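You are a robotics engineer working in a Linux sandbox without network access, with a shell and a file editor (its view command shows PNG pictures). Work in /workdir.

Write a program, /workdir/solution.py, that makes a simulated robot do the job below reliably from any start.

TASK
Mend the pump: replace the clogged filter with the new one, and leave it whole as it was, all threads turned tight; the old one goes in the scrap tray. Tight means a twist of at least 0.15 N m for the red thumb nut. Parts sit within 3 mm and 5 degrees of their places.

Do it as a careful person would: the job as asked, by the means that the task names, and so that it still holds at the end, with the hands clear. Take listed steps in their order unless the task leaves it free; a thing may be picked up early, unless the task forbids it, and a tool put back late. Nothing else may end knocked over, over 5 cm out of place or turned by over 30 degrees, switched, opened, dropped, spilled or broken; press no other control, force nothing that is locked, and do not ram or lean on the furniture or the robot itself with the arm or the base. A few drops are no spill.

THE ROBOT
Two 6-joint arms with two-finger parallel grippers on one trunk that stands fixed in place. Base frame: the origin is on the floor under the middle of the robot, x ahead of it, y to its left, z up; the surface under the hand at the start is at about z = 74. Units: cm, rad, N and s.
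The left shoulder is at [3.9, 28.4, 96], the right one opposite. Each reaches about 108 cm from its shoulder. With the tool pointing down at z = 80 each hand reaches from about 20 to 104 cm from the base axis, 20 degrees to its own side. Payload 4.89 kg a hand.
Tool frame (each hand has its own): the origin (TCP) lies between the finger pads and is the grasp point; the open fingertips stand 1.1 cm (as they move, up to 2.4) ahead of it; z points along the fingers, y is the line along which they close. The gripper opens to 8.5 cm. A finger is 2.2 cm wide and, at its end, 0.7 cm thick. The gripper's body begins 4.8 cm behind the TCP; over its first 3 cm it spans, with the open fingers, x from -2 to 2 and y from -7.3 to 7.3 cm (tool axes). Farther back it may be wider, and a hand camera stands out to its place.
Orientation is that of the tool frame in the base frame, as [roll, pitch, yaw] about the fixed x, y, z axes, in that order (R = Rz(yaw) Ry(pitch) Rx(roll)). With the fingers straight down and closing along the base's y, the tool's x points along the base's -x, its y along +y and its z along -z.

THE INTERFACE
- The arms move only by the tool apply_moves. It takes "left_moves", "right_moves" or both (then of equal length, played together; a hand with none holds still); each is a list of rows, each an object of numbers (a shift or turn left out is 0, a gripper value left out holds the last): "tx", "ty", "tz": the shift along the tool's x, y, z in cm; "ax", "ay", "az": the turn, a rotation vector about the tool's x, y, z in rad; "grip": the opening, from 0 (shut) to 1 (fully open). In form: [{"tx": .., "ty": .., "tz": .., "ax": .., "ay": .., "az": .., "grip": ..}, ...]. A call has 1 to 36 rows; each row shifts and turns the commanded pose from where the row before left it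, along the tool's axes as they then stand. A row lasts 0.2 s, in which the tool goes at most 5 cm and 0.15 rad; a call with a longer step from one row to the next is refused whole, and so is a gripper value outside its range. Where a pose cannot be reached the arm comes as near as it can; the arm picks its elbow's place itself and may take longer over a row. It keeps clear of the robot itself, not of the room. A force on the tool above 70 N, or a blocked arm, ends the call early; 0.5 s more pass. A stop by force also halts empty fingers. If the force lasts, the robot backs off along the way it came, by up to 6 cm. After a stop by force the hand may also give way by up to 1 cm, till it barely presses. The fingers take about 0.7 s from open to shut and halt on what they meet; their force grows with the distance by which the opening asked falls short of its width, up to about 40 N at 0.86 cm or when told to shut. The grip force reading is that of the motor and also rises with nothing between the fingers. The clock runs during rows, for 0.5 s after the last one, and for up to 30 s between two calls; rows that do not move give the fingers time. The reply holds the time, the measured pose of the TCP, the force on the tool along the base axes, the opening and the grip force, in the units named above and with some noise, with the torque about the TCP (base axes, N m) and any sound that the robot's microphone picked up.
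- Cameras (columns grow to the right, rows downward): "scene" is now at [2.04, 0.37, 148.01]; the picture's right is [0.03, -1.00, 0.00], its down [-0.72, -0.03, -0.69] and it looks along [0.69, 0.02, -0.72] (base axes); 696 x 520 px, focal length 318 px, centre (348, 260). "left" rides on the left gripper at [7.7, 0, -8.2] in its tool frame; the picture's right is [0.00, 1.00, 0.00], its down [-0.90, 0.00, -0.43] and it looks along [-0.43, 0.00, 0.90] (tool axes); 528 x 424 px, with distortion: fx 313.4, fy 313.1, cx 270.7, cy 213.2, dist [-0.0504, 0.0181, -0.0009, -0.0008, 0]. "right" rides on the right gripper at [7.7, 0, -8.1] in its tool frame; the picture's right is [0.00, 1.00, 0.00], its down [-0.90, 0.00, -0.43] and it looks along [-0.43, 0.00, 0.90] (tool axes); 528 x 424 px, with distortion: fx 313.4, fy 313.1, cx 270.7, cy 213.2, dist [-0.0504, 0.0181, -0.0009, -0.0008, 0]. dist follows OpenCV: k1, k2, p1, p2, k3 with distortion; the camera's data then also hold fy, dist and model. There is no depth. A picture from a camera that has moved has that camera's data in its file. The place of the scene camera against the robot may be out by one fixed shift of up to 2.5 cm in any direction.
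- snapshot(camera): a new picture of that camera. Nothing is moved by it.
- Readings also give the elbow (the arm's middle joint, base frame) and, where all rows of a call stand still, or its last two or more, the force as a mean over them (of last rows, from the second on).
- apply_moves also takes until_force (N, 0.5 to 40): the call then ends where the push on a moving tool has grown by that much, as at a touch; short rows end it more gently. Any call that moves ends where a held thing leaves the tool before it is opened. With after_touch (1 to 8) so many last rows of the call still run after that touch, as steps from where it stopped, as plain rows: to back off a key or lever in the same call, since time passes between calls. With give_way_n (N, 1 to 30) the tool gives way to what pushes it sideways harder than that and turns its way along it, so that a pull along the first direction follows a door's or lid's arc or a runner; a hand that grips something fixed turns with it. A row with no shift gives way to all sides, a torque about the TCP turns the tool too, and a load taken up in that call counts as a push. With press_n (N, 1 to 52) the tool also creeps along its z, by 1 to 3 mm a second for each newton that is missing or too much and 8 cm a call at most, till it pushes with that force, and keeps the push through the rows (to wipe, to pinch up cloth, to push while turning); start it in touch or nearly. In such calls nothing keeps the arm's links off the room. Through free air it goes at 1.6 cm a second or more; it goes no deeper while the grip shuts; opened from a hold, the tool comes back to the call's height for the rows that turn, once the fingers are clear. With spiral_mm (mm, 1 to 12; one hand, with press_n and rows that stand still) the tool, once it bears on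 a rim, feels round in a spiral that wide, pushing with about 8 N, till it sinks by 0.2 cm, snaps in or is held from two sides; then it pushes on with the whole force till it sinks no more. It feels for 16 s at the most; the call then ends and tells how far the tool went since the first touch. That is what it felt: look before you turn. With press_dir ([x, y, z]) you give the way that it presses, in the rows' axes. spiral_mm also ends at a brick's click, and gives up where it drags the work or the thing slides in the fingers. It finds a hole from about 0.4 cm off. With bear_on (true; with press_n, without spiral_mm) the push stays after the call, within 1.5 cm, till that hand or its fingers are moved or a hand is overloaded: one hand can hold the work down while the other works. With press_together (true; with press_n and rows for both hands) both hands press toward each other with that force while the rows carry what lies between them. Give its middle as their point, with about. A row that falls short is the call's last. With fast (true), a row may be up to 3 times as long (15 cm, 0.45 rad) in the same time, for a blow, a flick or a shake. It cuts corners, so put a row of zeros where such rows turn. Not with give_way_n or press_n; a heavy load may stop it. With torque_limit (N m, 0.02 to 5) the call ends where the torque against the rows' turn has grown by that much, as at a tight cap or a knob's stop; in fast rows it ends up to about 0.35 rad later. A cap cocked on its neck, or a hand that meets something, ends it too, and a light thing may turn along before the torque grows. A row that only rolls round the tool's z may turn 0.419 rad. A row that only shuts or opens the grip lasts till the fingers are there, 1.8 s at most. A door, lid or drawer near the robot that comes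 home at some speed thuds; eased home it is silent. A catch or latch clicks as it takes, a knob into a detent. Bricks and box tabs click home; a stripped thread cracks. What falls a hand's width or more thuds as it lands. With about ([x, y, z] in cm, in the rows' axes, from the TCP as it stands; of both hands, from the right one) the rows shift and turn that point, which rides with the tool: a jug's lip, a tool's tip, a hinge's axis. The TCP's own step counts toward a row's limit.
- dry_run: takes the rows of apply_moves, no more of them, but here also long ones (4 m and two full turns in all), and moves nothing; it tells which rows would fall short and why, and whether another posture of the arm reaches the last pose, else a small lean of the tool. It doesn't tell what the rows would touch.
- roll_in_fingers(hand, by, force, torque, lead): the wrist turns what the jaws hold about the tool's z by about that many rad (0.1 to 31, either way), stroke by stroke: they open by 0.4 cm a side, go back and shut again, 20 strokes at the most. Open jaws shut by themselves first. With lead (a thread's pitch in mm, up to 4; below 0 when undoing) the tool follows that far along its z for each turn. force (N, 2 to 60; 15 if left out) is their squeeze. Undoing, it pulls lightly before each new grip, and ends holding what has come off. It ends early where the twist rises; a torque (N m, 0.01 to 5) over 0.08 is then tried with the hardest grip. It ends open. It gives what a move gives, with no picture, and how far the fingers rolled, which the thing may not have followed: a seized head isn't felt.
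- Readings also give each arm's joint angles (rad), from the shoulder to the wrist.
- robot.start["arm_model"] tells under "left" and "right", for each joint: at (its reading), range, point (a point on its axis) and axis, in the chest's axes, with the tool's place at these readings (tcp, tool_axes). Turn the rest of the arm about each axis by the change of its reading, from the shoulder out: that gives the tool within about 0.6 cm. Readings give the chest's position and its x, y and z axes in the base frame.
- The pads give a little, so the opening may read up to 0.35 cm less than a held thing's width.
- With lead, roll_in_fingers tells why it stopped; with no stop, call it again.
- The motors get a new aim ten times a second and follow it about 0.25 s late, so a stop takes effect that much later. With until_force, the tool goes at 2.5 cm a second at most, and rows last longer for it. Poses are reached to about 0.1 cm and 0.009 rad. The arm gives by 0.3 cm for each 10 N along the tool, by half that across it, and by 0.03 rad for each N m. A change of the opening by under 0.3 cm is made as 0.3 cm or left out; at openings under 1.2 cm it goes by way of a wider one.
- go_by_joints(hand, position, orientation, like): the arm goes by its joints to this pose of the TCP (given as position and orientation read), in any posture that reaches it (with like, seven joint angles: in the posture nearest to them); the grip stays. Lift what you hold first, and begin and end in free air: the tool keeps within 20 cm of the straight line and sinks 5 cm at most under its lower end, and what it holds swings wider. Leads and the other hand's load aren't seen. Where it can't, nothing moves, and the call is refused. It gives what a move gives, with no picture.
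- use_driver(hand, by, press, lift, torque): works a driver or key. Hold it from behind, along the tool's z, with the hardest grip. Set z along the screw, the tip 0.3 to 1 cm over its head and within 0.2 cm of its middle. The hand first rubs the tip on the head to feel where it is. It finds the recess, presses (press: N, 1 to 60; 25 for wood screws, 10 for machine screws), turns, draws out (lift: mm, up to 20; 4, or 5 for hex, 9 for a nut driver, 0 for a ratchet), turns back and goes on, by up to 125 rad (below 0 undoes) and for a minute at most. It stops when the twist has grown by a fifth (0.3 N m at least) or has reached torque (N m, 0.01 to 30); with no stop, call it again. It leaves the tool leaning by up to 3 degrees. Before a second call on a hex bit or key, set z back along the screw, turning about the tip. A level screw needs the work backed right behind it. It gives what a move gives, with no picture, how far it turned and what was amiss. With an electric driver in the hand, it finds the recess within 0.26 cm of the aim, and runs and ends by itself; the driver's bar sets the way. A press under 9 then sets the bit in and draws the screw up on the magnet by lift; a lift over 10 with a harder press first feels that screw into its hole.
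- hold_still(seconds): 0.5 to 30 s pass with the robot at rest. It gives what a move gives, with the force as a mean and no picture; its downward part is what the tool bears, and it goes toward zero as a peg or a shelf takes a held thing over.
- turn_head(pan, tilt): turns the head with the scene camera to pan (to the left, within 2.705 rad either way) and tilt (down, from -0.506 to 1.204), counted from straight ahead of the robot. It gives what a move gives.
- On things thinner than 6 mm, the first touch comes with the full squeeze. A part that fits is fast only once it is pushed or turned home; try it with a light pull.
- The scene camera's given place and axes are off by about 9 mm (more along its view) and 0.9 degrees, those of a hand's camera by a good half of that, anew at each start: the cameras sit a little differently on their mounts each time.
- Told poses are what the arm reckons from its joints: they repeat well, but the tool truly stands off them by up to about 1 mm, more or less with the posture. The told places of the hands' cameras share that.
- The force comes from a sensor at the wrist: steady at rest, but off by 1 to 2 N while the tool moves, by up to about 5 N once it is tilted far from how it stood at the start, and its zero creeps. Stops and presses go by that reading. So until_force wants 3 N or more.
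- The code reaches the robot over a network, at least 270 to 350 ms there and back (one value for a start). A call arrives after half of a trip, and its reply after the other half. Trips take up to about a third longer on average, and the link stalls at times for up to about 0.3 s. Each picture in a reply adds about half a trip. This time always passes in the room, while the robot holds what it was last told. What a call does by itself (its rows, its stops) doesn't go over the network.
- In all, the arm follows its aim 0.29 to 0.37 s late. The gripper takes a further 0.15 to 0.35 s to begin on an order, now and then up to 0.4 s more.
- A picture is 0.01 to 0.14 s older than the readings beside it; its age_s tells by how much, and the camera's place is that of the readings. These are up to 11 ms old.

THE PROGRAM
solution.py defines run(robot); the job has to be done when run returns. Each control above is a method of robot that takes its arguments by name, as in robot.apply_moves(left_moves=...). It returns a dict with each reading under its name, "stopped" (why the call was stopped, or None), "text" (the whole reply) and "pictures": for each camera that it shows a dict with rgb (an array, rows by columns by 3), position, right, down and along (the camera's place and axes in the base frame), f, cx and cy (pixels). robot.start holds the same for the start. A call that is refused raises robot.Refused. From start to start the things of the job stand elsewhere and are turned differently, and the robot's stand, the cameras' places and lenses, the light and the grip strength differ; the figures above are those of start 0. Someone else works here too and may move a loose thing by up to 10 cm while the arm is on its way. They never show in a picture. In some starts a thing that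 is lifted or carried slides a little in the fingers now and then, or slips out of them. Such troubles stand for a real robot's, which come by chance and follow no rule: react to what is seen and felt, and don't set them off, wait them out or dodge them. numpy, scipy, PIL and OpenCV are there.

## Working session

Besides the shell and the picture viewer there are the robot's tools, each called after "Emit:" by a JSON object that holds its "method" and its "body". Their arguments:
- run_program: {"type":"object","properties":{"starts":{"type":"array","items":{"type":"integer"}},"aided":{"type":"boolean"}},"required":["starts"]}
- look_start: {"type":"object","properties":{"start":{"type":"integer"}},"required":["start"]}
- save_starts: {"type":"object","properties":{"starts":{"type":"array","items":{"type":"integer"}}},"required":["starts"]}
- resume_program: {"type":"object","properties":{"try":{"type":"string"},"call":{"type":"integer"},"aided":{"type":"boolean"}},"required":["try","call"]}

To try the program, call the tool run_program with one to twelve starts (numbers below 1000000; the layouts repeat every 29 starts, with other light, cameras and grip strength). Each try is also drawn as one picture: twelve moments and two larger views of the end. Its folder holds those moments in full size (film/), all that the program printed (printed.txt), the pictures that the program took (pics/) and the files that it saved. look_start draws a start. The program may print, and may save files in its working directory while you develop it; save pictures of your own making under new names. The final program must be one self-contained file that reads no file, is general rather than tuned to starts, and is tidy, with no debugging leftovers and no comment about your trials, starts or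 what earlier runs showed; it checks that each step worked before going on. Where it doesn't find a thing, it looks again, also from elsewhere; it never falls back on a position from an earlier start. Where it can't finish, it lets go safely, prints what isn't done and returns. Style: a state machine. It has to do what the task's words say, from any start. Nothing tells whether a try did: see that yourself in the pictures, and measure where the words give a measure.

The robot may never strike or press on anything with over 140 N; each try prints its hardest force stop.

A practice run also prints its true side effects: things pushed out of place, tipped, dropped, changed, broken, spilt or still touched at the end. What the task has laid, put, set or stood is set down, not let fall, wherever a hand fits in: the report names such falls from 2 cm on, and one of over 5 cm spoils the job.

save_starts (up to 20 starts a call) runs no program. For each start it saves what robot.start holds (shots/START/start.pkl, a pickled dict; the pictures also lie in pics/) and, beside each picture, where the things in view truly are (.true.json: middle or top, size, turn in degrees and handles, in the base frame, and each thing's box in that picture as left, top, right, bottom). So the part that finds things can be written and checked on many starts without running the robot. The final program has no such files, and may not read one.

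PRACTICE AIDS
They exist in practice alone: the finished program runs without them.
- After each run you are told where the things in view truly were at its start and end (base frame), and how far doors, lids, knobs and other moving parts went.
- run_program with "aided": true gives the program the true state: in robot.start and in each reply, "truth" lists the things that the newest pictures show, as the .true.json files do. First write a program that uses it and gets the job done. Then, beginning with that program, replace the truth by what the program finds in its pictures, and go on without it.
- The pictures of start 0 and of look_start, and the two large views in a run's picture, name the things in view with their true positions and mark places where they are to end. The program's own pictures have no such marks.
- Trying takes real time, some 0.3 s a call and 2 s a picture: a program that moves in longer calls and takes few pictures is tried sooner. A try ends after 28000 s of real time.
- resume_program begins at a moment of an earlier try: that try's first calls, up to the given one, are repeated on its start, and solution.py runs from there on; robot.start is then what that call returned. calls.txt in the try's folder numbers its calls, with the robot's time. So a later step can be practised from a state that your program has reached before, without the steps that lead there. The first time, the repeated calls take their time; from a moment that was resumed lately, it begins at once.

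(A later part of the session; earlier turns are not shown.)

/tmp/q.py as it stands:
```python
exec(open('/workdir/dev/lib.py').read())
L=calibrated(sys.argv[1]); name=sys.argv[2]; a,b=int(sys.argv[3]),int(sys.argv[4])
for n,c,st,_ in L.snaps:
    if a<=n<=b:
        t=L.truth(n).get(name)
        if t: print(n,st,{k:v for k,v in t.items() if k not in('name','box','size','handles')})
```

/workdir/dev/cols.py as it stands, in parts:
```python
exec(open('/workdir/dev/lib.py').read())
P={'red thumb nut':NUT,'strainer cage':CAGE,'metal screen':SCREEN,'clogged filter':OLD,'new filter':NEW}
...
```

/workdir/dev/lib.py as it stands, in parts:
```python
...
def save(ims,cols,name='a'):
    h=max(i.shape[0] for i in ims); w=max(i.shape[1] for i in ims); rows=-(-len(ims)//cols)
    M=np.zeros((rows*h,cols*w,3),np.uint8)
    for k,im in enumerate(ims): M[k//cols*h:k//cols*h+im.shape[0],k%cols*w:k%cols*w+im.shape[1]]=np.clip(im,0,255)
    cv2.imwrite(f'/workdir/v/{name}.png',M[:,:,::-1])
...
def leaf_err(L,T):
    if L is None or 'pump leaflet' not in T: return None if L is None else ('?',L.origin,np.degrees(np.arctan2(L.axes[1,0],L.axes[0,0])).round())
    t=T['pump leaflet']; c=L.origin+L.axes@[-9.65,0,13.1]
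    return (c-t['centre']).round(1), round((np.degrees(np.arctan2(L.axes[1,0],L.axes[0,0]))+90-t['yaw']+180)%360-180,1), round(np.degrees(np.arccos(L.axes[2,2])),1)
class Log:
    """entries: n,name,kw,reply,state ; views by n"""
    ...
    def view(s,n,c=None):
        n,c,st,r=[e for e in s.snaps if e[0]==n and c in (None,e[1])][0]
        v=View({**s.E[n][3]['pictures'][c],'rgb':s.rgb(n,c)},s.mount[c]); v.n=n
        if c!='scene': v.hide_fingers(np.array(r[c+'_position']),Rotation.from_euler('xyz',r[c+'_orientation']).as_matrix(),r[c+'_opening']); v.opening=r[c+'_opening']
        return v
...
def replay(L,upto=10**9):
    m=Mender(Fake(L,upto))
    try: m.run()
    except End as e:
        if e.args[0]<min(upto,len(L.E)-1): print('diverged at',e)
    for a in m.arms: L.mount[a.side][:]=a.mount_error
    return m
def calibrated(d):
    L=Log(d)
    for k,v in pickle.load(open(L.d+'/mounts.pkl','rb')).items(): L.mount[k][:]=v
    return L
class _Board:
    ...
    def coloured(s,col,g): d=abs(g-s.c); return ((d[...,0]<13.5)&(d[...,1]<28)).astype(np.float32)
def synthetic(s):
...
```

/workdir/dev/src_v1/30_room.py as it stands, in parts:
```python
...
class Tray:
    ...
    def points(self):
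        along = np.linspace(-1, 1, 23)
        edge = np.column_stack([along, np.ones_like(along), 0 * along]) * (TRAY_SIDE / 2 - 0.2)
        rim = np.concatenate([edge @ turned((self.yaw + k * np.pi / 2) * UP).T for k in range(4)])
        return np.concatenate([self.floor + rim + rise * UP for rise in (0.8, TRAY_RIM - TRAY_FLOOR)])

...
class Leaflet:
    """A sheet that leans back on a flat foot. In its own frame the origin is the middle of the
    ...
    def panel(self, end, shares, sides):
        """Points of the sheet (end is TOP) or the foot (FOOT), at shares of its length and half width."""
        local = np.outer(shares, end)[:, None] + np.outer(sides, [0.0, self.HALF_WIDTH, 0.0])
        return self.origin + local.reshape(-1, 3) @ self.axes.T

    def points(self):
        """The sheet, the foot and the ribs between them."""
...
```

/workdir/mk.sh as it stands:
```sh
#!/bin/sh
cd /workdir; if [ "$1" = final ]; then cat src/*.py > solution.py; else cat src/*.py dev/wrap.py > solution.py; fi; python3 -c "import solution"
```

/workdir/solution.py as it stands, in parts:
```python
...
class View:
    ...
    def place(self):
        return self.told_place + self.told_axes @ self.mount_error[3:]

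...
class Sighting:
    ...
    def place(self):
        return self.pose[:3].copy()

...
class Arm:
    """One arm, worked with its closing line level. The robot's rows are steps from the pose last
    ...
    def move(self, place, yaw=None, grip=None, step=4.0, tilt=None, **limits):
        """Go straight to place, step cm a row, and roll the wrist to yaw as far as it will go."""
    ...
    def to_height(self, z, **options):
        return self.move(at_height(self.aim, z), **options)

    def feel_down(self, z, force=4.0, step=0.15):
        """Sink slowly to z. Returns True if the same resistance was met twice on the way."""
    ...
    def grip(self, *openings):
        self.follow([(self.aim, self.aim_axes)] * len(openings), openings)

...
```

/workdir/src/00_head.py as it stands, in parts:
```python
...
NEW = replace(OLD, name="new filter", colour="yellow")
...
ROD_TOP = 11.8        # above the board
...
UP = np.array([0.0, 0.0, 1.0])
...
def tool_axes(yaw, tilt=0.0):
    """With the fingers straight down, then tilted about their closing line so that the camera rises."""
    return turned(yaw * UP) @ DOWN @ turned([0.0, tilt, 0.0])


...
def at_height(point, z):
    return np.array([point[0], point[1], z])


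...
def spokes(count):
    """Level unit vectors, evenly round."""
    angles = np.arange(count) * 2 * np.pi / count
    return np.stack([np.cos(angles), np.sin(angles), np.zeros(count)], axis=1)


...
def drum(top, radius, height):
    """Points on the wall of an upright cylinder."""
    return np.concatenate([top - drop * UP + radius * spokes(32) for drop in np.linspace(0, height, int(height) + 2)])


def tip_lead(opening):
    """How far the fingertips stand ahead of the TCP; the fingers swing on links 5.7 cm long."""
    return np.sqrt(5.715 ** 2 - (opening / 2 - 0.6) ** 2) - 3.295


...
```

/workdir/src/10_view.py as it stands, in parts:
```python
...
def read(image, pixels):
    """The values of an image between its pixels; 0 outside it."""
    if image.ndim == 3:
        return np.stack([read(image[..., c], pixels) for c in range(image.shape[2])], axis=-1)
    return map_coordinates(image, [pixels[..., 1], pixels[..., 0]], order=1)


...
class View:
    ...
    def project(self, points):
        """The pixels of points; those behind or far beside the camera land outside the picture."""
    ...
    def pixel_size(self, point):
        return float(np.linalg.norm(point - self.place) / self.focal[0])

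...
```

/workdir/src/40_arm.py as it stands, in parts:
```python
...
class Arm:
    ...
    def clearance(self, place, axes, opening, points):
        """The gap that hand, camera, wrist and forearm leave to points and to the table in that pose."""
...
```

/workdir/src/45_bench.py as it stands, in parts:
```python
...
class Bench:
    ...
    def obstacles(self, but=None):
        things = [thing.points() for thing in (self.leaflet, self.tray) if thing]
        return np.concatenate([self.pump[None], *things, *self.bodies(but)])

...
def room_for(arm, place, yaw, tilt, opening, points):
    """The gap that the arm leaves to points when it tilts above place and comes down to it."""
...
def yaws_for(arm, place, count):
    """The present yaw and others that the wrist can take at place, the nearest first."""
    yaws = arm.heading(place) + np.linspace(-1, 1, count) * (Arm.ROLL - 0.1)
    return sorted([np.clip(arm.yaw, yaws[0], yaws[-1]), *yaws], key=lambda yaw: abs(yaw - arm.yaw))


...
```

View /workdir/v/a.png

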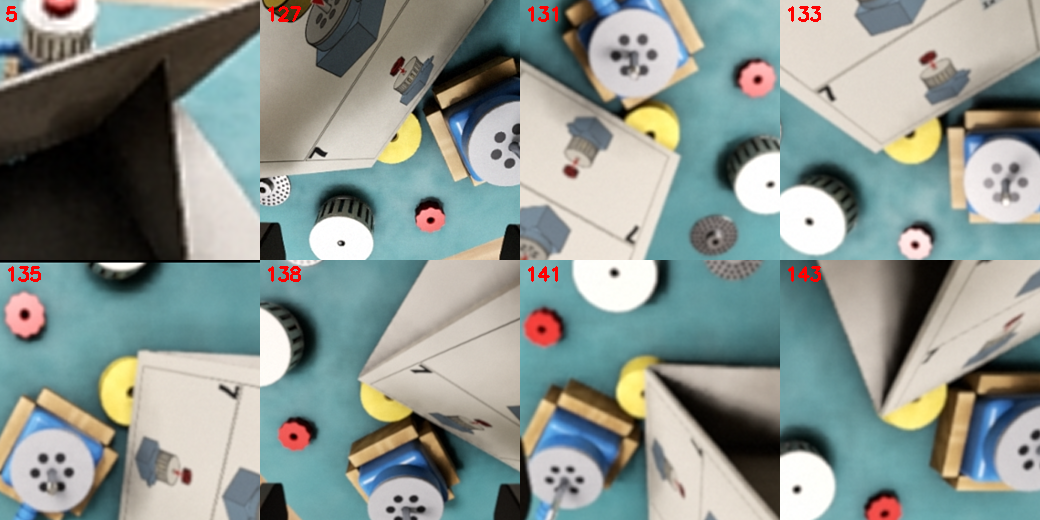

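```bash
cd /workdir && awk '/DROP strainer/{f=1} f' runs/017_start6/trace.txt | grep 'approach\|free_spot\|feel_down\|find_held' | sed -n 1,24p | cut -c1-170; python3 /tmp/q.py 017_start6 'strainer cage' 120 200 | cut -c1-110 | uniq -f1 | head -14; grep -B1 -A3 hemmed runs/017_start13/trace.txt | cut -c1-200; grep -A3 'DROP' runs/017_start12/trace.txt | cut -c1-100
```

```text
#102 204s    approach (strainer cage,[79.51  1.98 85.51  0.    0.    1.    0.  ]) -> (left,grasp yaw-1.69 tilt0.0 aside0.0 gap9.3)
#105 210s    feel_down (85.23) -> False [79.58  2.13 85.19]
#115 228s    approach (strainer cage,[79.72 18.44 78.51  0.    0.    1.    0.  ]) -> (left,grasp yaw0.33 tilt0.0 aside0.0 gap3.2)
#117 236s    approach (strainer cage,[79.77 18.44 74.81 -0.   -0.   -1.    0.  ]) -> (left,grasp yaw0.33 tilt0.0 aside0.0 gap3.1)
#123 258s    feel_down (77.68) -> False [79.87 18.54 77.68]
#126 262s    free_spot (1.20) -> ([70.51 -7.02 74.81],-2.04)
#132 277s    feel_down (76.38) -> True [70.02 -7.75 78.42]
#136 283s    approach (strainer cage,[71.34 -6.74 77.7   0.48  0.88  0.    0.  ]) -> (left,grasp yaw1.07 tilt0.0 aside0.0 gap5.5)
#142 305s    feel_down (78.72) -> False [70.56 -8.07 78.69]
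#145 309s    free_spot (-0.00) -> ([79.51 13.98 74.81],-2.06)
#151 321s    feel_down (76.73) -> True [79.58 13.92 78.7 ]
#155 326s    approach (strainer cage,[78.53 12.63 77.7  -0.47 -0.88 -0.    0.  ]) -> (left,grasp yaw-2.06 tilt0.0 aside0.0 gap2.8)
#161 346s    feel_down (78.72) -> False [79.49 14.32 78.73]
#164 350s    free_spot (0.00) -> ([79.51 13.98 74.81],-2.06)
#170 360s    feel_down (76.74) -> True [79.69 14.18 78.74]
#174 364s    approach (strainer cage,[77.97 12.9  77.7  -0.47 -0.88 -0.    0.  ]) -> (left,grasp yaw-2.06 tilt0.0 aside0.0 gap2.8)
#178 377s    approach (strainer cage,[78.35 13.69 78.51  0.    0.    1.    0.  ]) -> (left,grasp yaw-1.91 tilt0.0 aside0.0 gap2.7)
#181 384s    approach (strainer cage,[77.96 12.92 77.7  -0.48 -0.88 -0.    0.  ]) -> (left,grasp yaw-2.07 tilt0.0 aside0.0 gap2.8)
#187 404s    feel_down (78.72) -> False [78.96 14.67 78.7 ]
#190 408s    free_spot (-0.00) -> ([79.51 13.98 74.81],-2.07)
#196 418s    feel_down (76.72) -> True [79.71 14.26 78.72]
#200 422s    approach (strainer cage,[78.52 12.6  77.7  -0.48 -0.88 -0.    0.  ]) -> (left,grasp yaw-2.07 tilt0.0 aside0.0 gap2.8)
#206 441s    feel_down (78.72) -> False [79.51 14.31 78.69]
#209 445s    free_spot (0.00) -> ([79.51 13.98 74.81],-2.07)
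121 fetch:strainer cage {'centre': [79.7, 18.4, 76.7], 'yaw': 106.0, 'tilt': 180, 'foot_top_z': [74.9, 78.6]}
126 carry:strainer cage {'centre': [79.6, 18.5, 90.9], 'yaw': 106.0, 'tilt': 180, 'foot_top_z': [89.0, 92.8]}
128 park:strainer cage {'centre': [70.6, -6.7, 90.9], 'yaw': -30.0, 'tilt': 180, 'foot_top_z': [89.0, 92.7]}
136 park:strainer cage {'centre': [70.5, -8.3, 77.9], 'yaw': -29.0, 'tilt': 90, 'foot_top_z': [74.3, 81.4]}
138 fetch:strainer cage {'centre': [70.5, -8.3, 77.9], 'yaw': -29.0, 'tilt': 90, 'foot_top_z': [74.3, 81.4]}
145 carry:strainer cage {'centre': [70.4, -8.3, 90.9], 'yaw': -29.0, 'tilt': 90, 'foot_top_z': [87.4, 94.5]}
147 park:strainer cage {'centre': [79.8, 14.4, 90.9], 'yaw': 152.0, 'tilt': 90, 'foot_top_z': [87.3, 94.5]}
155 park:strainer cage {'centre': [79.4, 14.3, 77.9], 'yaw': 152.0, 'tilt': 90, 'foot_top_z': [74.1, 81.6]}
157 fetch:strainer cage {'centre': [79.4, 14.3, 77.9], 'yaw': 152.0, 'tilt': 90, 'foot_top_z': [74.1, 81.6]}
164 carry:strainer cage {'centre': [79.4, 14.3, 90.9], 'yaw': 151.0, 'tilt': 90, 'foot_top_z': [87.1, 94.7]}
166 park:strainer cage {'centre': [79.5, 14.1, 90.9], 'yaw': 151.0, 'tilt': 90, 'foot_top_z': [87.1, 94.7]}
174 park:strainer cage {'centre': [78.8, 14.6, 77.9], 'yaw': 151.0, 'tilt': 90, 'foot_top_z': [73.8, 82.0]}
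176 fetch:strainer cage {'centre': [78.8, 14.6, 77.9], 'yaw': 151.0, 'tilt': 90, 'foot_top_z': [73.8, 82.0]}
190 carry:strainer cage {'centre': [78.8, 14.6, 90.9], 'yaw': 151.0, 'tilt': 90, 'foot_top_z': [86.8, 95.0]}
#239 481s    approach (strainer cage,[73.77 -3.69 77.74  1.   -0.    0.    0.  ]) -> (right,grasp yaw-0.00 tilt0.6 aside0.0 gap-0.3)
#239 481s == hemmed_in:strainer cage
#239 481s == look_again:strainer cage
#241 486s    sightings (view,strainer cage,[73.77 -3.69 77.74],5.00,(0.00,1.57,3.14)) -> ()
#241 486s    look_closely (strainer cage,[73.77 -3.69 77.74]) -> False
#63 129s == DROP thumb nut [ 3.06  9.97 17.36]
#64 131s    park raised Slipped()
#64 131s == carry:thumb nut
#64 131s == lost:thumb nut
```

```bash
cd /workdir && awk '/DROP strainer/{f=1} f' runs/017_start13/trace.txt | grep -v 'sightings.*()$' | grep -v locate | sed -n 1,30p | cut -c1-220 | sed 's/strainer cage/C/g'
```

```text
#203 380s == DROP C [-0.05 -0.07 17.01]
#204 382s    thread raised Slipped()
#204 382s == carry:C
#204 382s == lost:C
#206 384s == choose:C
#206 384s == search:C
#212 392s    sightings (view,C,[70.62 -1.95 74.85],50,(0.00,3.14)) -> (<[78.99  8.19 78.55] s0.78 d0.7 v0.57 c1.00>,<[79.06  7.9  78.55] s0.78 d0.3 v0.65 c1.00>,<[79.07  7.9  74.85][-0. -0. -1.] s0.88 d1.0 v0
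#212 392s    leads (view,C) -> ((1.00,[78.99  8.19 78.55]),(0.65,[79.06  7.9  78.55]),(1.66,[79.07  7.9  74.85]),(0.69,[78.37  7.3  76.7 ]),(0.47,[ 27.37 -29.95  76.7 ]),(0.36,[ 68.62 -30.7   76.7 ]))
#212 392s    sightings (view,C,[70.62 -1.95 74.85],50,(0.00,3.14)) -> (<[78.98  7.63 78.55] s0.79 d0.7 v1.00 c1.00>,<[78.78  7.93 78.55] s0.75 d0.4 v1.00 c1.00>,<[79.08  8.01 78.91][0.06 0.08 0.99] s0.88 d0.5
#212 392s    leads (view,C) -> ((0.99,[78.98  7.63 78.55]),(0.65,[78.78  7.93 78.55]),(1.10,[79.08  8.01 78.91]),(1.96,[79.07  7.93 74.85]),(0.72,[78.78  7.97 74.85]),(0.73,[78.37  8.05 76.7 ]),(0.38,[ 68.12 
#212 392s    sightings (view,C,[70.62 -1.95 74.85],50,(0.00,3.14)) -> (<[79.06  7.88 78.55] s0.88 d0.1 v1.00 c0.99>,<[79.09  8.03 78.73][0.01 0.1  0.99] s0.89 d0.2 v1.00 c0.99>,<[79.07  7.88 74.85][-0. -0. -1
#212 392s    leads (view,C) -> ((0.75,[79.06  7.88 78.55]),(0.84,[79.09  8.03 78.73]),(2.16,[79.07  7.88 74.85]),(0.86,[78.62  7.8  76.7 ]),(0.85,[68.87 52.05 76.7 ]))
#212 392s    look_closely (C,[79.07  7.88 74.85]) -> False
#212 392s    look_closely (C,[68.87 52.05 76.7 ]) -> False
#212 392s    look_closely (C,[ 27.37 -29.95  76.7 ]) -> False
#214 405s    look_closely (C,[ 68.12 -30.45  76.7 ]) -> False
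#220 417s    sightings (view,C,[70.62 -1.95 74.85],50,(0.00,3.14)) -> (<[70.01  4.18 78.55] s0.77 d0.8 v1.00 c0.92>,<[70.14  3.46 78.55] s0.70 d0.4 v1.00 c1.00>,<[70.14  3.45 78.55] s0.70 d0.4 v1.00 c1.00>,<[
#220 417s    leads (view,C) -> ((1.00,[70.01  4.18 78.55]),(0.55,[70.14  3.46 78.55]),(0.54,[70.14  3.45 78.55]),(0.54,[70.14  3.45 78.55]),(0.38,[ 38.87 -23.7   76.7 ]))
#220 417s    sightings (view,C,[70.62 -1.95 74.85],50,(0.00,3.14)) -> (<[71.69  0.72 78.55] s0.75 d0.9 v1.00 c0.56>,<[72.52  2.98 78.55] s0.86 d0.6 v0.80 c0.98>,<[79.23  7.89 74.85][-0. -0. -1.] s0.99 d0.0 v0
#220 417s    leads (view,C) -> ((1.02,[71.69  0.72 78.55]),(1.11,[72.52  2.98 78.55]),(0.98,[79.23  7.89 74.85]),(0.67,[72.39  2.1  74.85]),(0.97,[72.69  3.32 77.65]),(0.84,[72.46  3.02 77.95]))
#220 417s    leads (view,C) -> ((0.46,[ 35.37 -16.7   76.7 ]),(0.31,[ 56.12 -31.95  76.7 ]))
#222 432s    look_closely (C,[72.52  2.98 78.55]) -> False
#224 436s    look_closely (C,[70.01  4.18 78.55]) -> False
#227 442s    look_closely (C,[ 35.37 -16.7   76.7 ]) -> False
#229 447s    look_closely (C,[ 38.87 -23.7   76.7 ]) -> False
#231 454s    look_closely (C,[ 56.12 -31.95  76.7 ]) -> False
#237 470s    sightings (view,C,[70.62 -1.95 74.85],50,(0.00,3.14)) -> (<[70.53 -7.36 78.55] s0.90 d0.9 v0.76 c1.00>,<[78.98  7.9  74.85][-0. -0. -1.] s0.90 d1.0 v1.00 c1.00>)
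#237 470s    leads (view,C) -> ((1.58,[70.53 -7.36 78.55]),(1.72,[78.98  7.9  74.85]),(0.84,[78.37  7.8  76.7 ]),(0.38,[ 45.37 -30.2   76.7 ]),(0.37,[74.12 27.05 76.7 ]))
#237 470s    sightings (view,C,[70.62 -1.95 74.85],50,(0.00,3.14)) -> (<[78.97  7.91 78.55] s0.80 d0.6 v1.00 c1.00>,<[72.84 -5.34 78.55] s0.70 d0.7 v1.00 c1.00>,<[78.98  7.91 74.85][-0. -0. -1.] s0.86 d1.0 v1
#237 470s    leads (view,C) -> ((0.91,[78.97  7.91 78.55]),(0.74,[72.84 -5.34 78.55]),(1.55,[78.98  7.91 74.85]),(0.82,[73.23 -5.52 74.37]),(0.69,[78.37  8.05 76.7 ]),(0.38,[74.37 27.05 76.7 ]),(0.37,[93.87 5
```

```bash
cd /workdir
cat > dev/resume.py <<'E'
# resume.py RUN CALL : python source that restores the Mender's knowledge at that call (from a replay)
exec(open('/workdir/dev/lib.py').read())
L=Log(sys.argv[1]); m=replay(L,int(sys.argv[2])); b=m.bench
print('pump',b.pump,'leaflet',b.leaflet.origin,Rotation.from_matrix(b.leaflet.axes).as_euler('xyz'),leaf_err(b.leaflet,L.T),{p.name:v[:3] for p,v in b.loose.items()})
pickle.dump(dict(pump=b.pump,origin=b.leaflet.origin,axes=b.leaflet.axes,loose={p.name:v for p,v in b.loose.items()},P=b.obstacles(but=NEW)),open('/tmp/b.pkl','wb'))
arm=m.arms[1]; P=b.obstacles(but=NEW)
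for ang in (-40,-20,0,20):
    spot=np.array([67.7,-4.5,77.2])+1.5*np.array([np.cos(np.radians(ang)),np.sin(np.radians(ang)),0])+tip_lead(0)*UP
    print(ang,[(round(y,1),round(g,1)) for y in sorted(yaws_for(arm,spot,19)) if (g:=room_for(arm,spot,y,0,0.0,P))>0])
E
OMP_NUM_THREADS=1 python3 dev/resume.py 017_start50 24
```

```text
pump [70.609  3.026 74.865] leaflet [59.672 11.398 75.945] [-0.087  0.     0.473] (array([ 0.3,  0.3, -0. ]), np.float64(-0.9), np.float64(5.0)) {'new filter': array([67.512, -4.486, 77.065])}
-40 []
-20 []
0 []
20 []
```

```bash
cd /workdir && cat > /tmp/q4.py <<'E'
exec(open('/workdir/dev/lib.py').read())
m,T=synthetic(50); b=m.bench; D=pickle.load(open('/tmp/b.pkl','rb')); b.leaflet.origin,b.leaflet.axes=D['origin'],D['axes']
arm=m.arms[1]; sets={'leaf':b.leaflet.points(),'cradle':drum(b.pump+6.2*UP,6.1,6.2),'stack':drum(b.pump+ROD_TOP*UP,3,5.6)}
for ang in (-30,0):
    spot=np.array([67.7,-4.5,77.2])+1.6*np.array([np.cos(np.radians(ang)),np.sin(np.radians(ang)),0])+tip_lead(0)*UP
    for k,P in sets.items(): print(ang,k,np.array([arm.clearance(spot,tool_axes(y),0.0,P) for y in np.arange(-2.7,3.05,.3)]).round(1))
print(np.arange(-2.7,3.05,.3).round(1)); print(b.leaflet.panel(Leaflet.TOP,[0,1],[-1,-.8]))
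L=calibrated('017_start38'); v=L.view(137); L2=calibrated('017_start50'); ims=[]
for n in (141,143):
    v=L2.view(n); p=np.array([69.5,0,77.2]); cc=v.project(p); r=9/v.pixel_size(p); size=450; k=size/2/r
    ims.append(cv2.warpAffine(v.rgb,np.array([[k,0,size/2-k*cc[0]],[0,k,size/2-k*cc[1]]]),(size,size),flags=cv2.INTER_CUBIC))
save(ims,2); print(Log('017_start8').T['pump board'],L2.T['pump head'])
E
OMP_NUM_THREADS=1 python3 /tmp/q4.py
```

```text
-30 leaf [-100.    -0.6   -0.6   -0.6   -1.4   -1.6   -1.7   -0.6   -1.7   -2.8   -3.    -3.1   -0.9   -0.6   -1.    -1.6   -1.7   -1.2   -0.6   -0.6]
-30 cradle [-100.     0.     0.     0.5    0.2    0.     0.     0.     0.     0.     0.     0.     0.     0.3    0.4    0.     0.     0.     0.     0. ]
-30 stack [-100.    -0.1   -1.1   -0.1   -0.9   -0.6    0.4   -1.1   -1.9   -1.8   -0.8    0.7    2.     2.     2.     2.     1.1   -0.4   -1.6   -1.9]
0 leaf [-100.    -0.2   -0.2   -0.2   -0.8   -1.2   -1.2   -0.7   -1.4   -2.7   -3.1   -2.9   -1.3   -0.2   -0.5   -1.1   -1.2   -1.1   -0.2   -0.2]
0 cradle [-100.    0.    0.    0.    0.    0.    0.    0.    0.    0.    0.    0.    0.    0.    0.    0.    0.    0.    0.    0.]
0 stack [-100.    -0.2   -1.1   -0.2   -0.9   -0.8   -0.2   -1.6   -2.    -2.    -1.4    0.     1.2    1.2    1.2    1.2    0.5   -1.    -1.9   -2. ]
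[-2.7 -2.4 -2.1 -1.8 -1.5 -1.2 -0.9 -0.6 -0.3 -0.   0.3  0.6  0.9  1.2  1.5  1.8  2.1  2.4  2.7  3. ]
[[ 69.197  -7.229  77.774]
 [ 67.292  -3.503  77.409]
 [ 54.706 -12.055 104.074]
 [ 52.801  -8.33  103.708]]
{'name': 'pump board', 'centre': [75.5, 3.0, 75.8], 'size': [56.0, 27.0, 3.7], 'yaw': 90.0, 'tilt': 0, 'foot_top_z': [74.0, 77.7]} {'name': 'pump head', 'centre': [70.6, 4.5, 80.8], 'size': [9.1, 6.2, 11.8], 'yaw': 90.0, 'tilt': 0, 'foot_top_z': [74.9, 86.7]}
```

View /workdir/v/a.png

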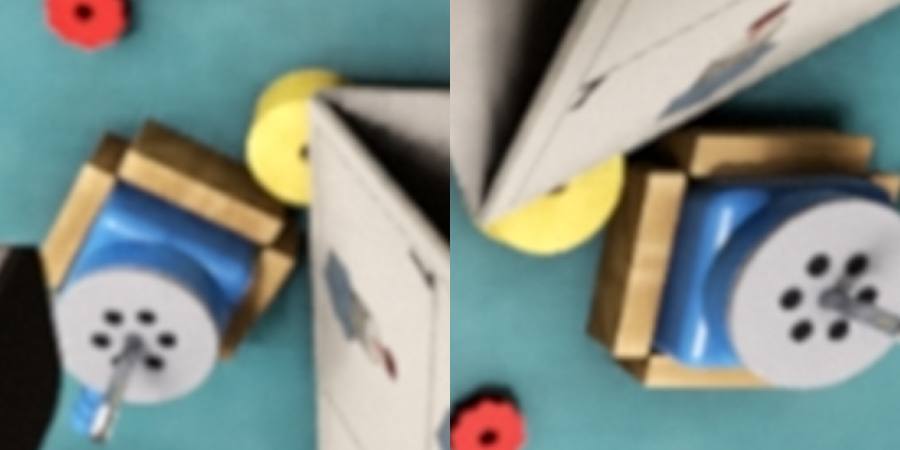

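```bash
cd /workdir && cat > /tmp/q5.py <<'E'
exec(open('/workdir/dev/lib.py').read())
L=calibrated('017_start50'); pump=np.array([70.61,3.03,74.87]); ims=[]
def sq(h,z): return pump+np.array([[h,h,z],[h,-h,z],[-h,-h,z],[-h,h,z]])
for n in (127,138,143,141):
    v=L.view(n); p=pump+[0,0,4]; cc=v.project(p); r=8/v.pixel_size(p); size=420; k=size/2/r; A=np.array([[k,0,size/2-k*cc[0]],[0,k,size/2-k*cc[1]]])
    im=cv2.warpAffine(v.rgb,A,(size,size),flags=cv2.INTER_CUBIC).clip(0,255).astype(np.uint8)
    for P,c in ((sq(4.2,2.8),(255,0,0)),(sq(3.1,4.0),(255,0,255)),(pump+np.array([[.7,3,5],[.7,6,5],[-.7,6,5],[-.7,3,5]]),(0,255,0))):
        cv2.polylines(im,[np.round(v.project(P)@A[:,:2].T+A[:,2]).astype(np.int32)],True,c,1)
    ims.append(im)
save(ims,2)
for d in sorted(glob.glob('runs/017_*')):
    L=calibrated(d[5:]); V=[L.view(n) for n,c,st,_ in L.snaps if st.startswith('gauge')]; pump=at_height(L.T['strainer cage']['centre'],74.88)
    W=spokes(72); s=sum(v.coloured('blue',pump+5*UP+r*W) for v in V[:3] for r in (4.6,5.1,5.6)); s2=gaussian_filter1d(s,2,mode='wrap')
    print(d[5:],s2.argmax()*5,s.max().round(1),np.sort(s)[-8].round(1),end=' | ')
E
OMP_NUM_THREADS=1 python3 /tmp/q5.py
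```

```text
017_start10 90 8.0 0.0 | 017_start108 90 8.9 0.0 | 017_start11 90 9.0 0.0 | 017_start12 95 7.0 0.0 | 017_start13 90 5.9 0.0 | 017_start14 90 8.0 0.0 | 017_start29 90 7.2 0.0 | 017_start38 270 7.8 0.0 | 017_start5 90 8.0 0.0 | 017_start50 90 7.9 0.0 | 017_start6 270 8.0 0.0 | 017_start8 90 8.0 0.0 | 
```

View /workdir/v/a.png

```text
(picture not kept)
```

```bash
cd /workdir; cat > /tmp/q4.py <<'E'
exec(open('/workdir/dev/lib.py').read())
m,T=synthetic(50); b=m.bench; D=pickle.load(open('/tmp/b.pkl','rb')); b.leaflet.origin,b.leaflet.axes=D['origin'],D['axes']
arm=m.arms[1]; sets={'leaf':b.leaflet.points(),'stack':drum(b.pump+ROD_TOP*UP,3,5.6)}
for tilt in (0.35,0.6):
  for k,P in sets.items():
    tip=np.array([67.7,-4.5,77.3])+1.4*np.array([1,0,0])+1.1*np.sin(tilt)*UP
    print(tilt,k,np.array([arm.clearance(tip-tip_lead(0)*tool_axes(y,tilt)[:,2],tool_axes(y,tilt),0.0,P) for y in np.arange(-1.5,1.6,.3)]).round(1))
print(np.arange(-1.5,1.6,.3).round(1))
E
OMP_NUM_THREADS=1 python3 /tmp/q4.py
```

```text
0.35 leaf [-2.1 -1.3  0.   0.5  0.4  0.4  0.4  0.5  0.5  0.5  0. ]
0.35 stack [ 1.6  1.9  2.2  0.6 -0.7 -1.9 -1.9 -1.9 -1.5 -1.5 -1.5]
0.6 leaf [-1.   0.   0.4  0.6  0.6  0.5  0.6  0.6  0.6  0.6  0.3]
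0.6 stack [ 3.8  3.8  3.1  2.2  0.2 -1.  -2.  -1.9 -2.7 -2.1 -2. ]
[-1.5 -1.2 -0.9 -0.6 -0.3  0.   0.3  0.6  0.9  1.2  1.5]
```

```bash
cd /workdir && ./mk.sh final && cat >> solution.py <<'E'

def run(robot):
    arm = Arm(robot, 'right')
    def tell(tag):
        r = robot.snapshot(camera='right'); T = {t['name']: t for t in r['truth'] if 'centre' in t}
        print(tag, arm.place.round(2), r.get('right_force'), arm.push, *[(T[k]['centre'], T[k].get('tilt')) for k in ('new filter', 'pump leaflet') if k in T])
    yaw, tilt = -0.75, 0.35; A = tool_axes(yaw, tilt)
    c = np.array([67.7, -4.5, 77.3]) + 1.45 * np.array([np.cos(.35), np.sin(.35), 0])
    tcp = c + 1.1 * A[:, 0] - tip_lead(0) * A[:, 2]
    arm.to_height(94); arm.move(at_height(tcp + [3, -3, 0], 94), yaw, tilt=tilt); arm.grip(0.0)
    arm.move(at_height(tcp, 90)); arm.move(tcp + 1.2 * UP); tell('over')
    print(arm.feel_down(tcp[2] - 1.0, 4.0, 0.1)); tell('touch')
    for k in range(3):
        arm.move(arm.aim + 2 * np.array([.93, -.37, 0]), step=0.3); tell('drag')
    arm.to_height(88); tell('up')
E
```

```text
(no output)
```

Emit:
{"method": "resume_program", "body": {"try": "017_start50", "call": 23, "aided": true}}

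```text
start 50: the program ran to its end; ended at 66 s after 17 calls; force stops 0; side effects: none; picture: runs/018_start50/film.png
truly, at the start (base frame, cm): intake plate middle [70.6, 3.0, 81.5], turned 90.0 degrees; new filter middle [67.7, -4.5, 76.2], turned 157.0 degrees; strainer cage middle [70.6, 3.0, 83.7], turned 90.0 degrees; red thumb nut middle [70.6, 3.0, 86.3], turned 90.0 degrees; clogged filter middle [70.6, 3.0, 83.0], turned 91.0 degrees; scrap tray top [64.6, 23.5, 75.3], turned 90.0 degrees; pump leaflet middle [50.3, 7.7, 89.0], turned 118.0 degrees; scrap tray middle [64.6, 23.5, 76.0], turned 90.0 degrees; pump head middle [70.6, 4.5, 80.8], turned 90.0 degrees; yellow t-shirt middle [70.0, 58.1, 74.2], its own corners (two of the hem, then the upper outer ends) [[53.3, 35.0, 74.2], [86.6, 35.0, 74.2], [95.2, 69.6, 74.3], [44.8, 69.6, 74.3]], the middle of its top edge [70.0, 78.4, 74.2], 100% lying open
truly, at the end (base frame, cm): intake plate middle [70.6, 3.0, 81.5], turned 90.0 degrees; new filter middle [67.8, -4.6, 76.0], turned 158.0 degrees; strainer cage middle [70.6, 3.0, 83.7], turned 90.0 degrees; red thumb nut middle [70.6, 3.0, 86.3], turned 90.0 degrees; clogged filter middle [70.6, 3.0, 83.0], turned 91.0 degrees; scrap tray top [64.6, 23.5, 75.3], turned 90.0 degrees; pump head middle [70.6, 4.5, 80.8], turned 90.0 degrees; pump board middle [70.6, 3.0, 75.8], turned 90.0 degrees; pump leaflet middle [50.4, 7.6, 89.0], turned 118.0 degrees; scrap tray middle [64.6, 23.5, 76.0], turned 90.0 degrees; yellow t-shirt middle [70.0, 58.1, 74.2], its own corners (two of the hem, then the upper outer ends) [[53.3, 35.0, 74.2], [86.6, 35.0, 74.2], [95.2, 69.6, 74.3], [44.8, 69.6, 74.3]], the middle of its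 top edge [70.0, 78.4, 74.2], 100% lying open
over [68.84 -3.87 81.2 ] None -1.2 ([67.7, -4.5, 76.2], 5) ([50.3, 7.7, 89.0], 5)
True
touch [68.83 -3.86 79.52] None -0.8 ([67.8, -4.6, 75.9], 0) ([50.4, 7.6, 88.9], 4)
drag [70.69 -4.61 79.5 ] None -1.0 ([67.8, -4.6, 76.0], 0) ([50.4, 7.6, 89.0], 5)
drag [72.52 -5.35 79.45] None -1.7 ([67.8, -4.6, 76.0], 0) ([50.4, 7.6, 89.0], 5)
drag [74.33 -6.11 79.47] None -2.1 ([67.8, -4.6, 76.0], 0) ([50.4, 7.6, 89.0], 5)
up [74.38 -6.09 87.92] None -1.7 ([67.8, -4.6, 76.0], 0) ([50.4, 7.6, 89.0], 5)
```

```bash
cd /workdir && python3 - <<'E'
s=open('solution.py').read()
s=s.replace("tell('touch')\n","tell('touch')\n    for k in range(8):\n        if arm.push < 5: arm.to_height(arm.aim[2] - 0.1)\n    tell('press')\n")
open('solution.py','w').write(s)
E
```

```text
(no output)
```

Emit:
{"method": "resume_program", "body": {"try": "017_start50", "call": 23, "aided": true}}

```text
start 50: the program ran to its end; ended at 71 s after 22 calls; force stops 0; side effects: none; picture: runs/019_start50/film.png
truly, at the start (base frame, cm): intake plate middle [70.6, 3.0, 81.5], turned 90.0 degrees; new filter middle [67.7, -4.5, 76.2], turned 157.0 degrees; strainer cage middle [70.6, 3.0, 83.7], turned 90.0 degrees; red thumb nut middle [70.6, 3.0, 86.3], turned 90.0 degrees; clogged filter middle [70.6, 3.0, 83.0], turned 91.0 degrees; scrap tray top [64.6, 23.5, 75.3], turned 90.0 degrees; pump leaflet middle [50.3, 7.7, 89.0], turned 118.0 degrees; scrap tray middle [64.6, 23.5, 76.0], turned 90.0 degrees; pump head middle [70.6, 4.5, 80.8], turned 90.0 degrees; yellow t-shirt middle [70.0, 58.1, 74.2], its own corners (two of the hem, then the upper outer ends) [[53.3, 35.0, 74.2], [86.6, 35.0, 74.2], [95.2, 69.6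, 74.3], [44.8, 69.6, 74.3]], the middle of its top edge [70.0, 78.4, 74.2], 100% lying open
truly, at the end (base frame, cm): intake plate middle [70.6, 3.0, 81.5], turned 90.0 degrees; new filter middle [67.9, -4.6, 76.0], turned 158.0 degrees; strainer cage middle [70.6, 3.0, 83.7], turned 90.0 degrees; red thumb nut middle [70.6, 3.0, 86.3], turned 90.0 degrees; clogged filter middle [70.6, 3.0, 83.0], turned 91.0 degrees; scrap tray top [64.6, 23.5, 75.3], turned 90.0 degrees; pump head middle [70.6, 4.5, 80.8], turned 90.0 degrees; pump board middle [70.6, 3.0, 75.8], turned 90.0 degrees; pump leaflet middle [50.3, 7.3, 89.0], turned 118.0 degrees; scrap tray middle [64.6, 23.5, 76.0], turned 90.0 degrees; yellow t-shirt middle [70.0, 58.1, 74.2], its own corners (two of the hem, then the upper outer ends) [[53.3, 35.0, 74.2], [86.6, 35.0, 74.2], [95.2, 69.6, 74.3], [44.8, 69.6, 74.3]], the middle of its top edge [70.0, 78.4, 74.2], 100% lying open
over [68.84 -3.87 81.2 ] None -1.2 ([67.7, -4.5, 76.2], 5) ([50.3, 7.7, 89.0], 5)
True
touch [68.84 -3.87 79.51] None -0.3 ([67.8, -4.6, 75.9], 0) ([50.4, 7.6, 88.9], 4)
press [68.84 -3.9  79.24] None 6.7 ([67.8, -4.6, 75.7], 1) ([50.4, 7.5, 88.7], 4)
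drag [70.65 -4.61 79.19] None 0.3 ([67.8, -4.6, 75.8], 2) ([50.3, 7.1, 88.8], 4)
drag [72.47 -5.3  79.04] None -1.1 ([67.9, -4.6, 76.0], 0) ([50.3, 7.3, 89.0], 4)
drag [74.31 -6.08 79.04] None -1.6 ([67.9, -4.6, 76.0], 0) ([50.3, 7.3, 89.0], 4)
up [74.34 -6.07 87.95] None -2.3 ([67.9, -4.6, 76.0], 0) ([50.3, 7.3, 89.0], 4)
```

```bash
cd /workdir; ./mk.sh final && cat >> solution.py <<'E'

def run(robot):
    arm = Arm(robot, 'right')
    def tell(tag):
        r = robot.snapshot(camera='right'); T = {t['name']: t for t in r['truth'] if 'centre' in t}
        print(tag, arm.place.round(2), arm.push, *[(T[k]['centre'], T[k].get('tilt'), T[k]['yaw']) for k in ('new filter', 'pump leaflet') if k in T])
    yaw, tilt = -0.75, 0.35; A = tool_axes(yaw, tilt); n = np.array([.88, .47, 0])
    tip = np.array([67.7, -4.5, 78.3]) + 2.0 * n + 0.8 * np.array([.47, -.88, 0])
    tcp = tip - tip_lead(0) * A[:, 2]
    arm.to_height(94); arm.move(at_height(tcp + [3, -3, 0], 94), yaw, tilt=tilt); arm.grip(0.0)
    arm.move(at_height(tcp, 90)); arm.move(tcp); tell('over')
    for k in range(4):
        print(arm.move(arm.aim - 2 * n, step=0.3, until_force=12), end=' '); tell('push')
    arm.move(arm.aim + 3 * n); arm.to_height(90); tell('up')
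E
```

```text
(no output)
```

Emit:
{"method": "resume_program", "body": {"try": "017_start50", "call": 23, "aided": true}}

```text
start 50: the program ran to its end; ended at 63 s after 17 calls; force stops 0; side effects: none; picture: runs/020_start50/film.png
truly, at the start (base frame, cm): intake plate middle [70.6, 3.0, 81.5], turned 90.0 degrees; new filter middle [67.7, -4.5, 76.2], turned 157.0 degrees; strainer cage middle [70.6, 3.0, 83.7], turned 90.0 degrees; red thumb nut middle [70.6, 3.0, 86.3], turned 90.0 degrees; clogged filter middle [70.6, 3.0, 83.0], turned 91.0 degrees; scrap tray top [64.6, 23.5, 75.3], turned 90.0 degrees; pump leaflet middle [50.3, 7.7, 89.0], turned 118.0 degrees; scrap tray middle [64.6, 23.5, 76.0], turned 90.0 degrees; pump head middle [70.6, 4.5, 80.8], turned 90.0 degrees; yellow t-shirt middle [70.0, 58.1, 74.2], its own corners (two of the hem, then the upper outer ends) [[53.3, 35.0, 74.2], [86.6, 35.0, 74.2], [95.2, 69.6, 74.3], [44.8, 69.6, 74.3]], the middle of its top edge [70.0, 78.4, 74.2], 100% lying open
truly, at the end (base frame, cm): intake plate middle [70.6, 3.0, 81.5], turned 90.0 degrees; new filter middle [67.9, -4.7, 76.0], turned 154.0 degrees; strainer cage middle [70.6, 3.0, 83.7], turned 90.0 degrees; red thumb nut middle [70.6, 3.0, 86.3], turned 90.0 degrees; clogged filter middle [70.6, 3.0, 83.0], turned 91.0 degrees; scrap tray top [64.6, 23.5, 75.3], turned 90.0 degrees; pump head middle [70.6, 4.5, 80.8], turned 90.0 degrees; pump board middle [70.6, 3.0, 75.8], turned 90.0 degrees; pump leaflet middle [47.6, 5.7, 87.8], turned 112.0 degrees; scrap tray middle [64.6, 23.5, 76.0], turned 90.0 degrees; clothes tray middle [39.4, -7.2, 57.2], turned 90.0 degrees; yellow t-shirt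 middle [70.0, 58.1, 74.2], its own corners (two of the hem, then the upper outer ends) [[53.3, 35.0, 74.2], [86.6, 35.0, 74.2], [95.2, 69.6, 74.3], [44.8, 69.6, 74.3]], the middle of its top edge [70.0, 78.4, 74.2], 100% lying open
over [70.41 -4.85 80.6 ] -1.4 ([67.7, -4.5, 76.2], 5, 158.0) ([50.3, 7.7, 89.0], 5, 118.0)
True push [68.62 -5.78 80.61] -1.1 ([67.7, -4.6, 76.2], 6, 157.0) ([49.3, 6.5, 88.9], 6, 118.0)
True push [66.88 -6.7  80.65] -1.2 ([67.5, -4.8, 76.5], 13, 156.0) ([47.8, 5.2, 88.7], 10, 116.0)
True push [65.11 -7.63 80.65] -1.9 ([67.9, -4.7, 76.0], 0, 154.0) ([47.9, 5.7, 87.9], 2, 113.0)
True push [63.4  -8.56 80.81] 1.7 ([67.9, -4.7, 76.0], 0, 154.0) ([47.6, 5.7, 87.8], 2, 112.0)
up [65.98 -7.16 90.11] -1.6 ([67.9, -4.7, 76.0], 0, 154.0) ([47.6, 5.7, 87.8], 2, 112.0)
```

```bash
cd /workdir && ls runs/020_start50/pics runs/020_start50/film | tail -24 | tr '\n' ' '; python3 - <<'E'
exec(open('/workdir/dev/lib.py').read())
P=sorted(glob.glob('runs/020_start50/pics/*right.png')); F=sorted(glob.glob('runs/020_start50/film/*'))
ims=[cv2.imread(P[-1])[:,:,::-1]]+[cv2.resize(cv2.imread(f)[:,:,::-1],(560,424)) for f in F[-1:]]
save(ims,2)
E
```

```text
02_44s.png 03_44s.png 04_49s.png 05_49s.png 06_54s.png 07_54s.png 08_60s.png 09_60s.png 10_63s.png 11_63s.png  runs/020_start50/pics: 038_right.json 038_right.png 041_right.json 041_right.png 044_right.json 044_right.png 046_right.json 046_right.png 049_right.json 049_right.png 052_right.json 052_right.png 
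```

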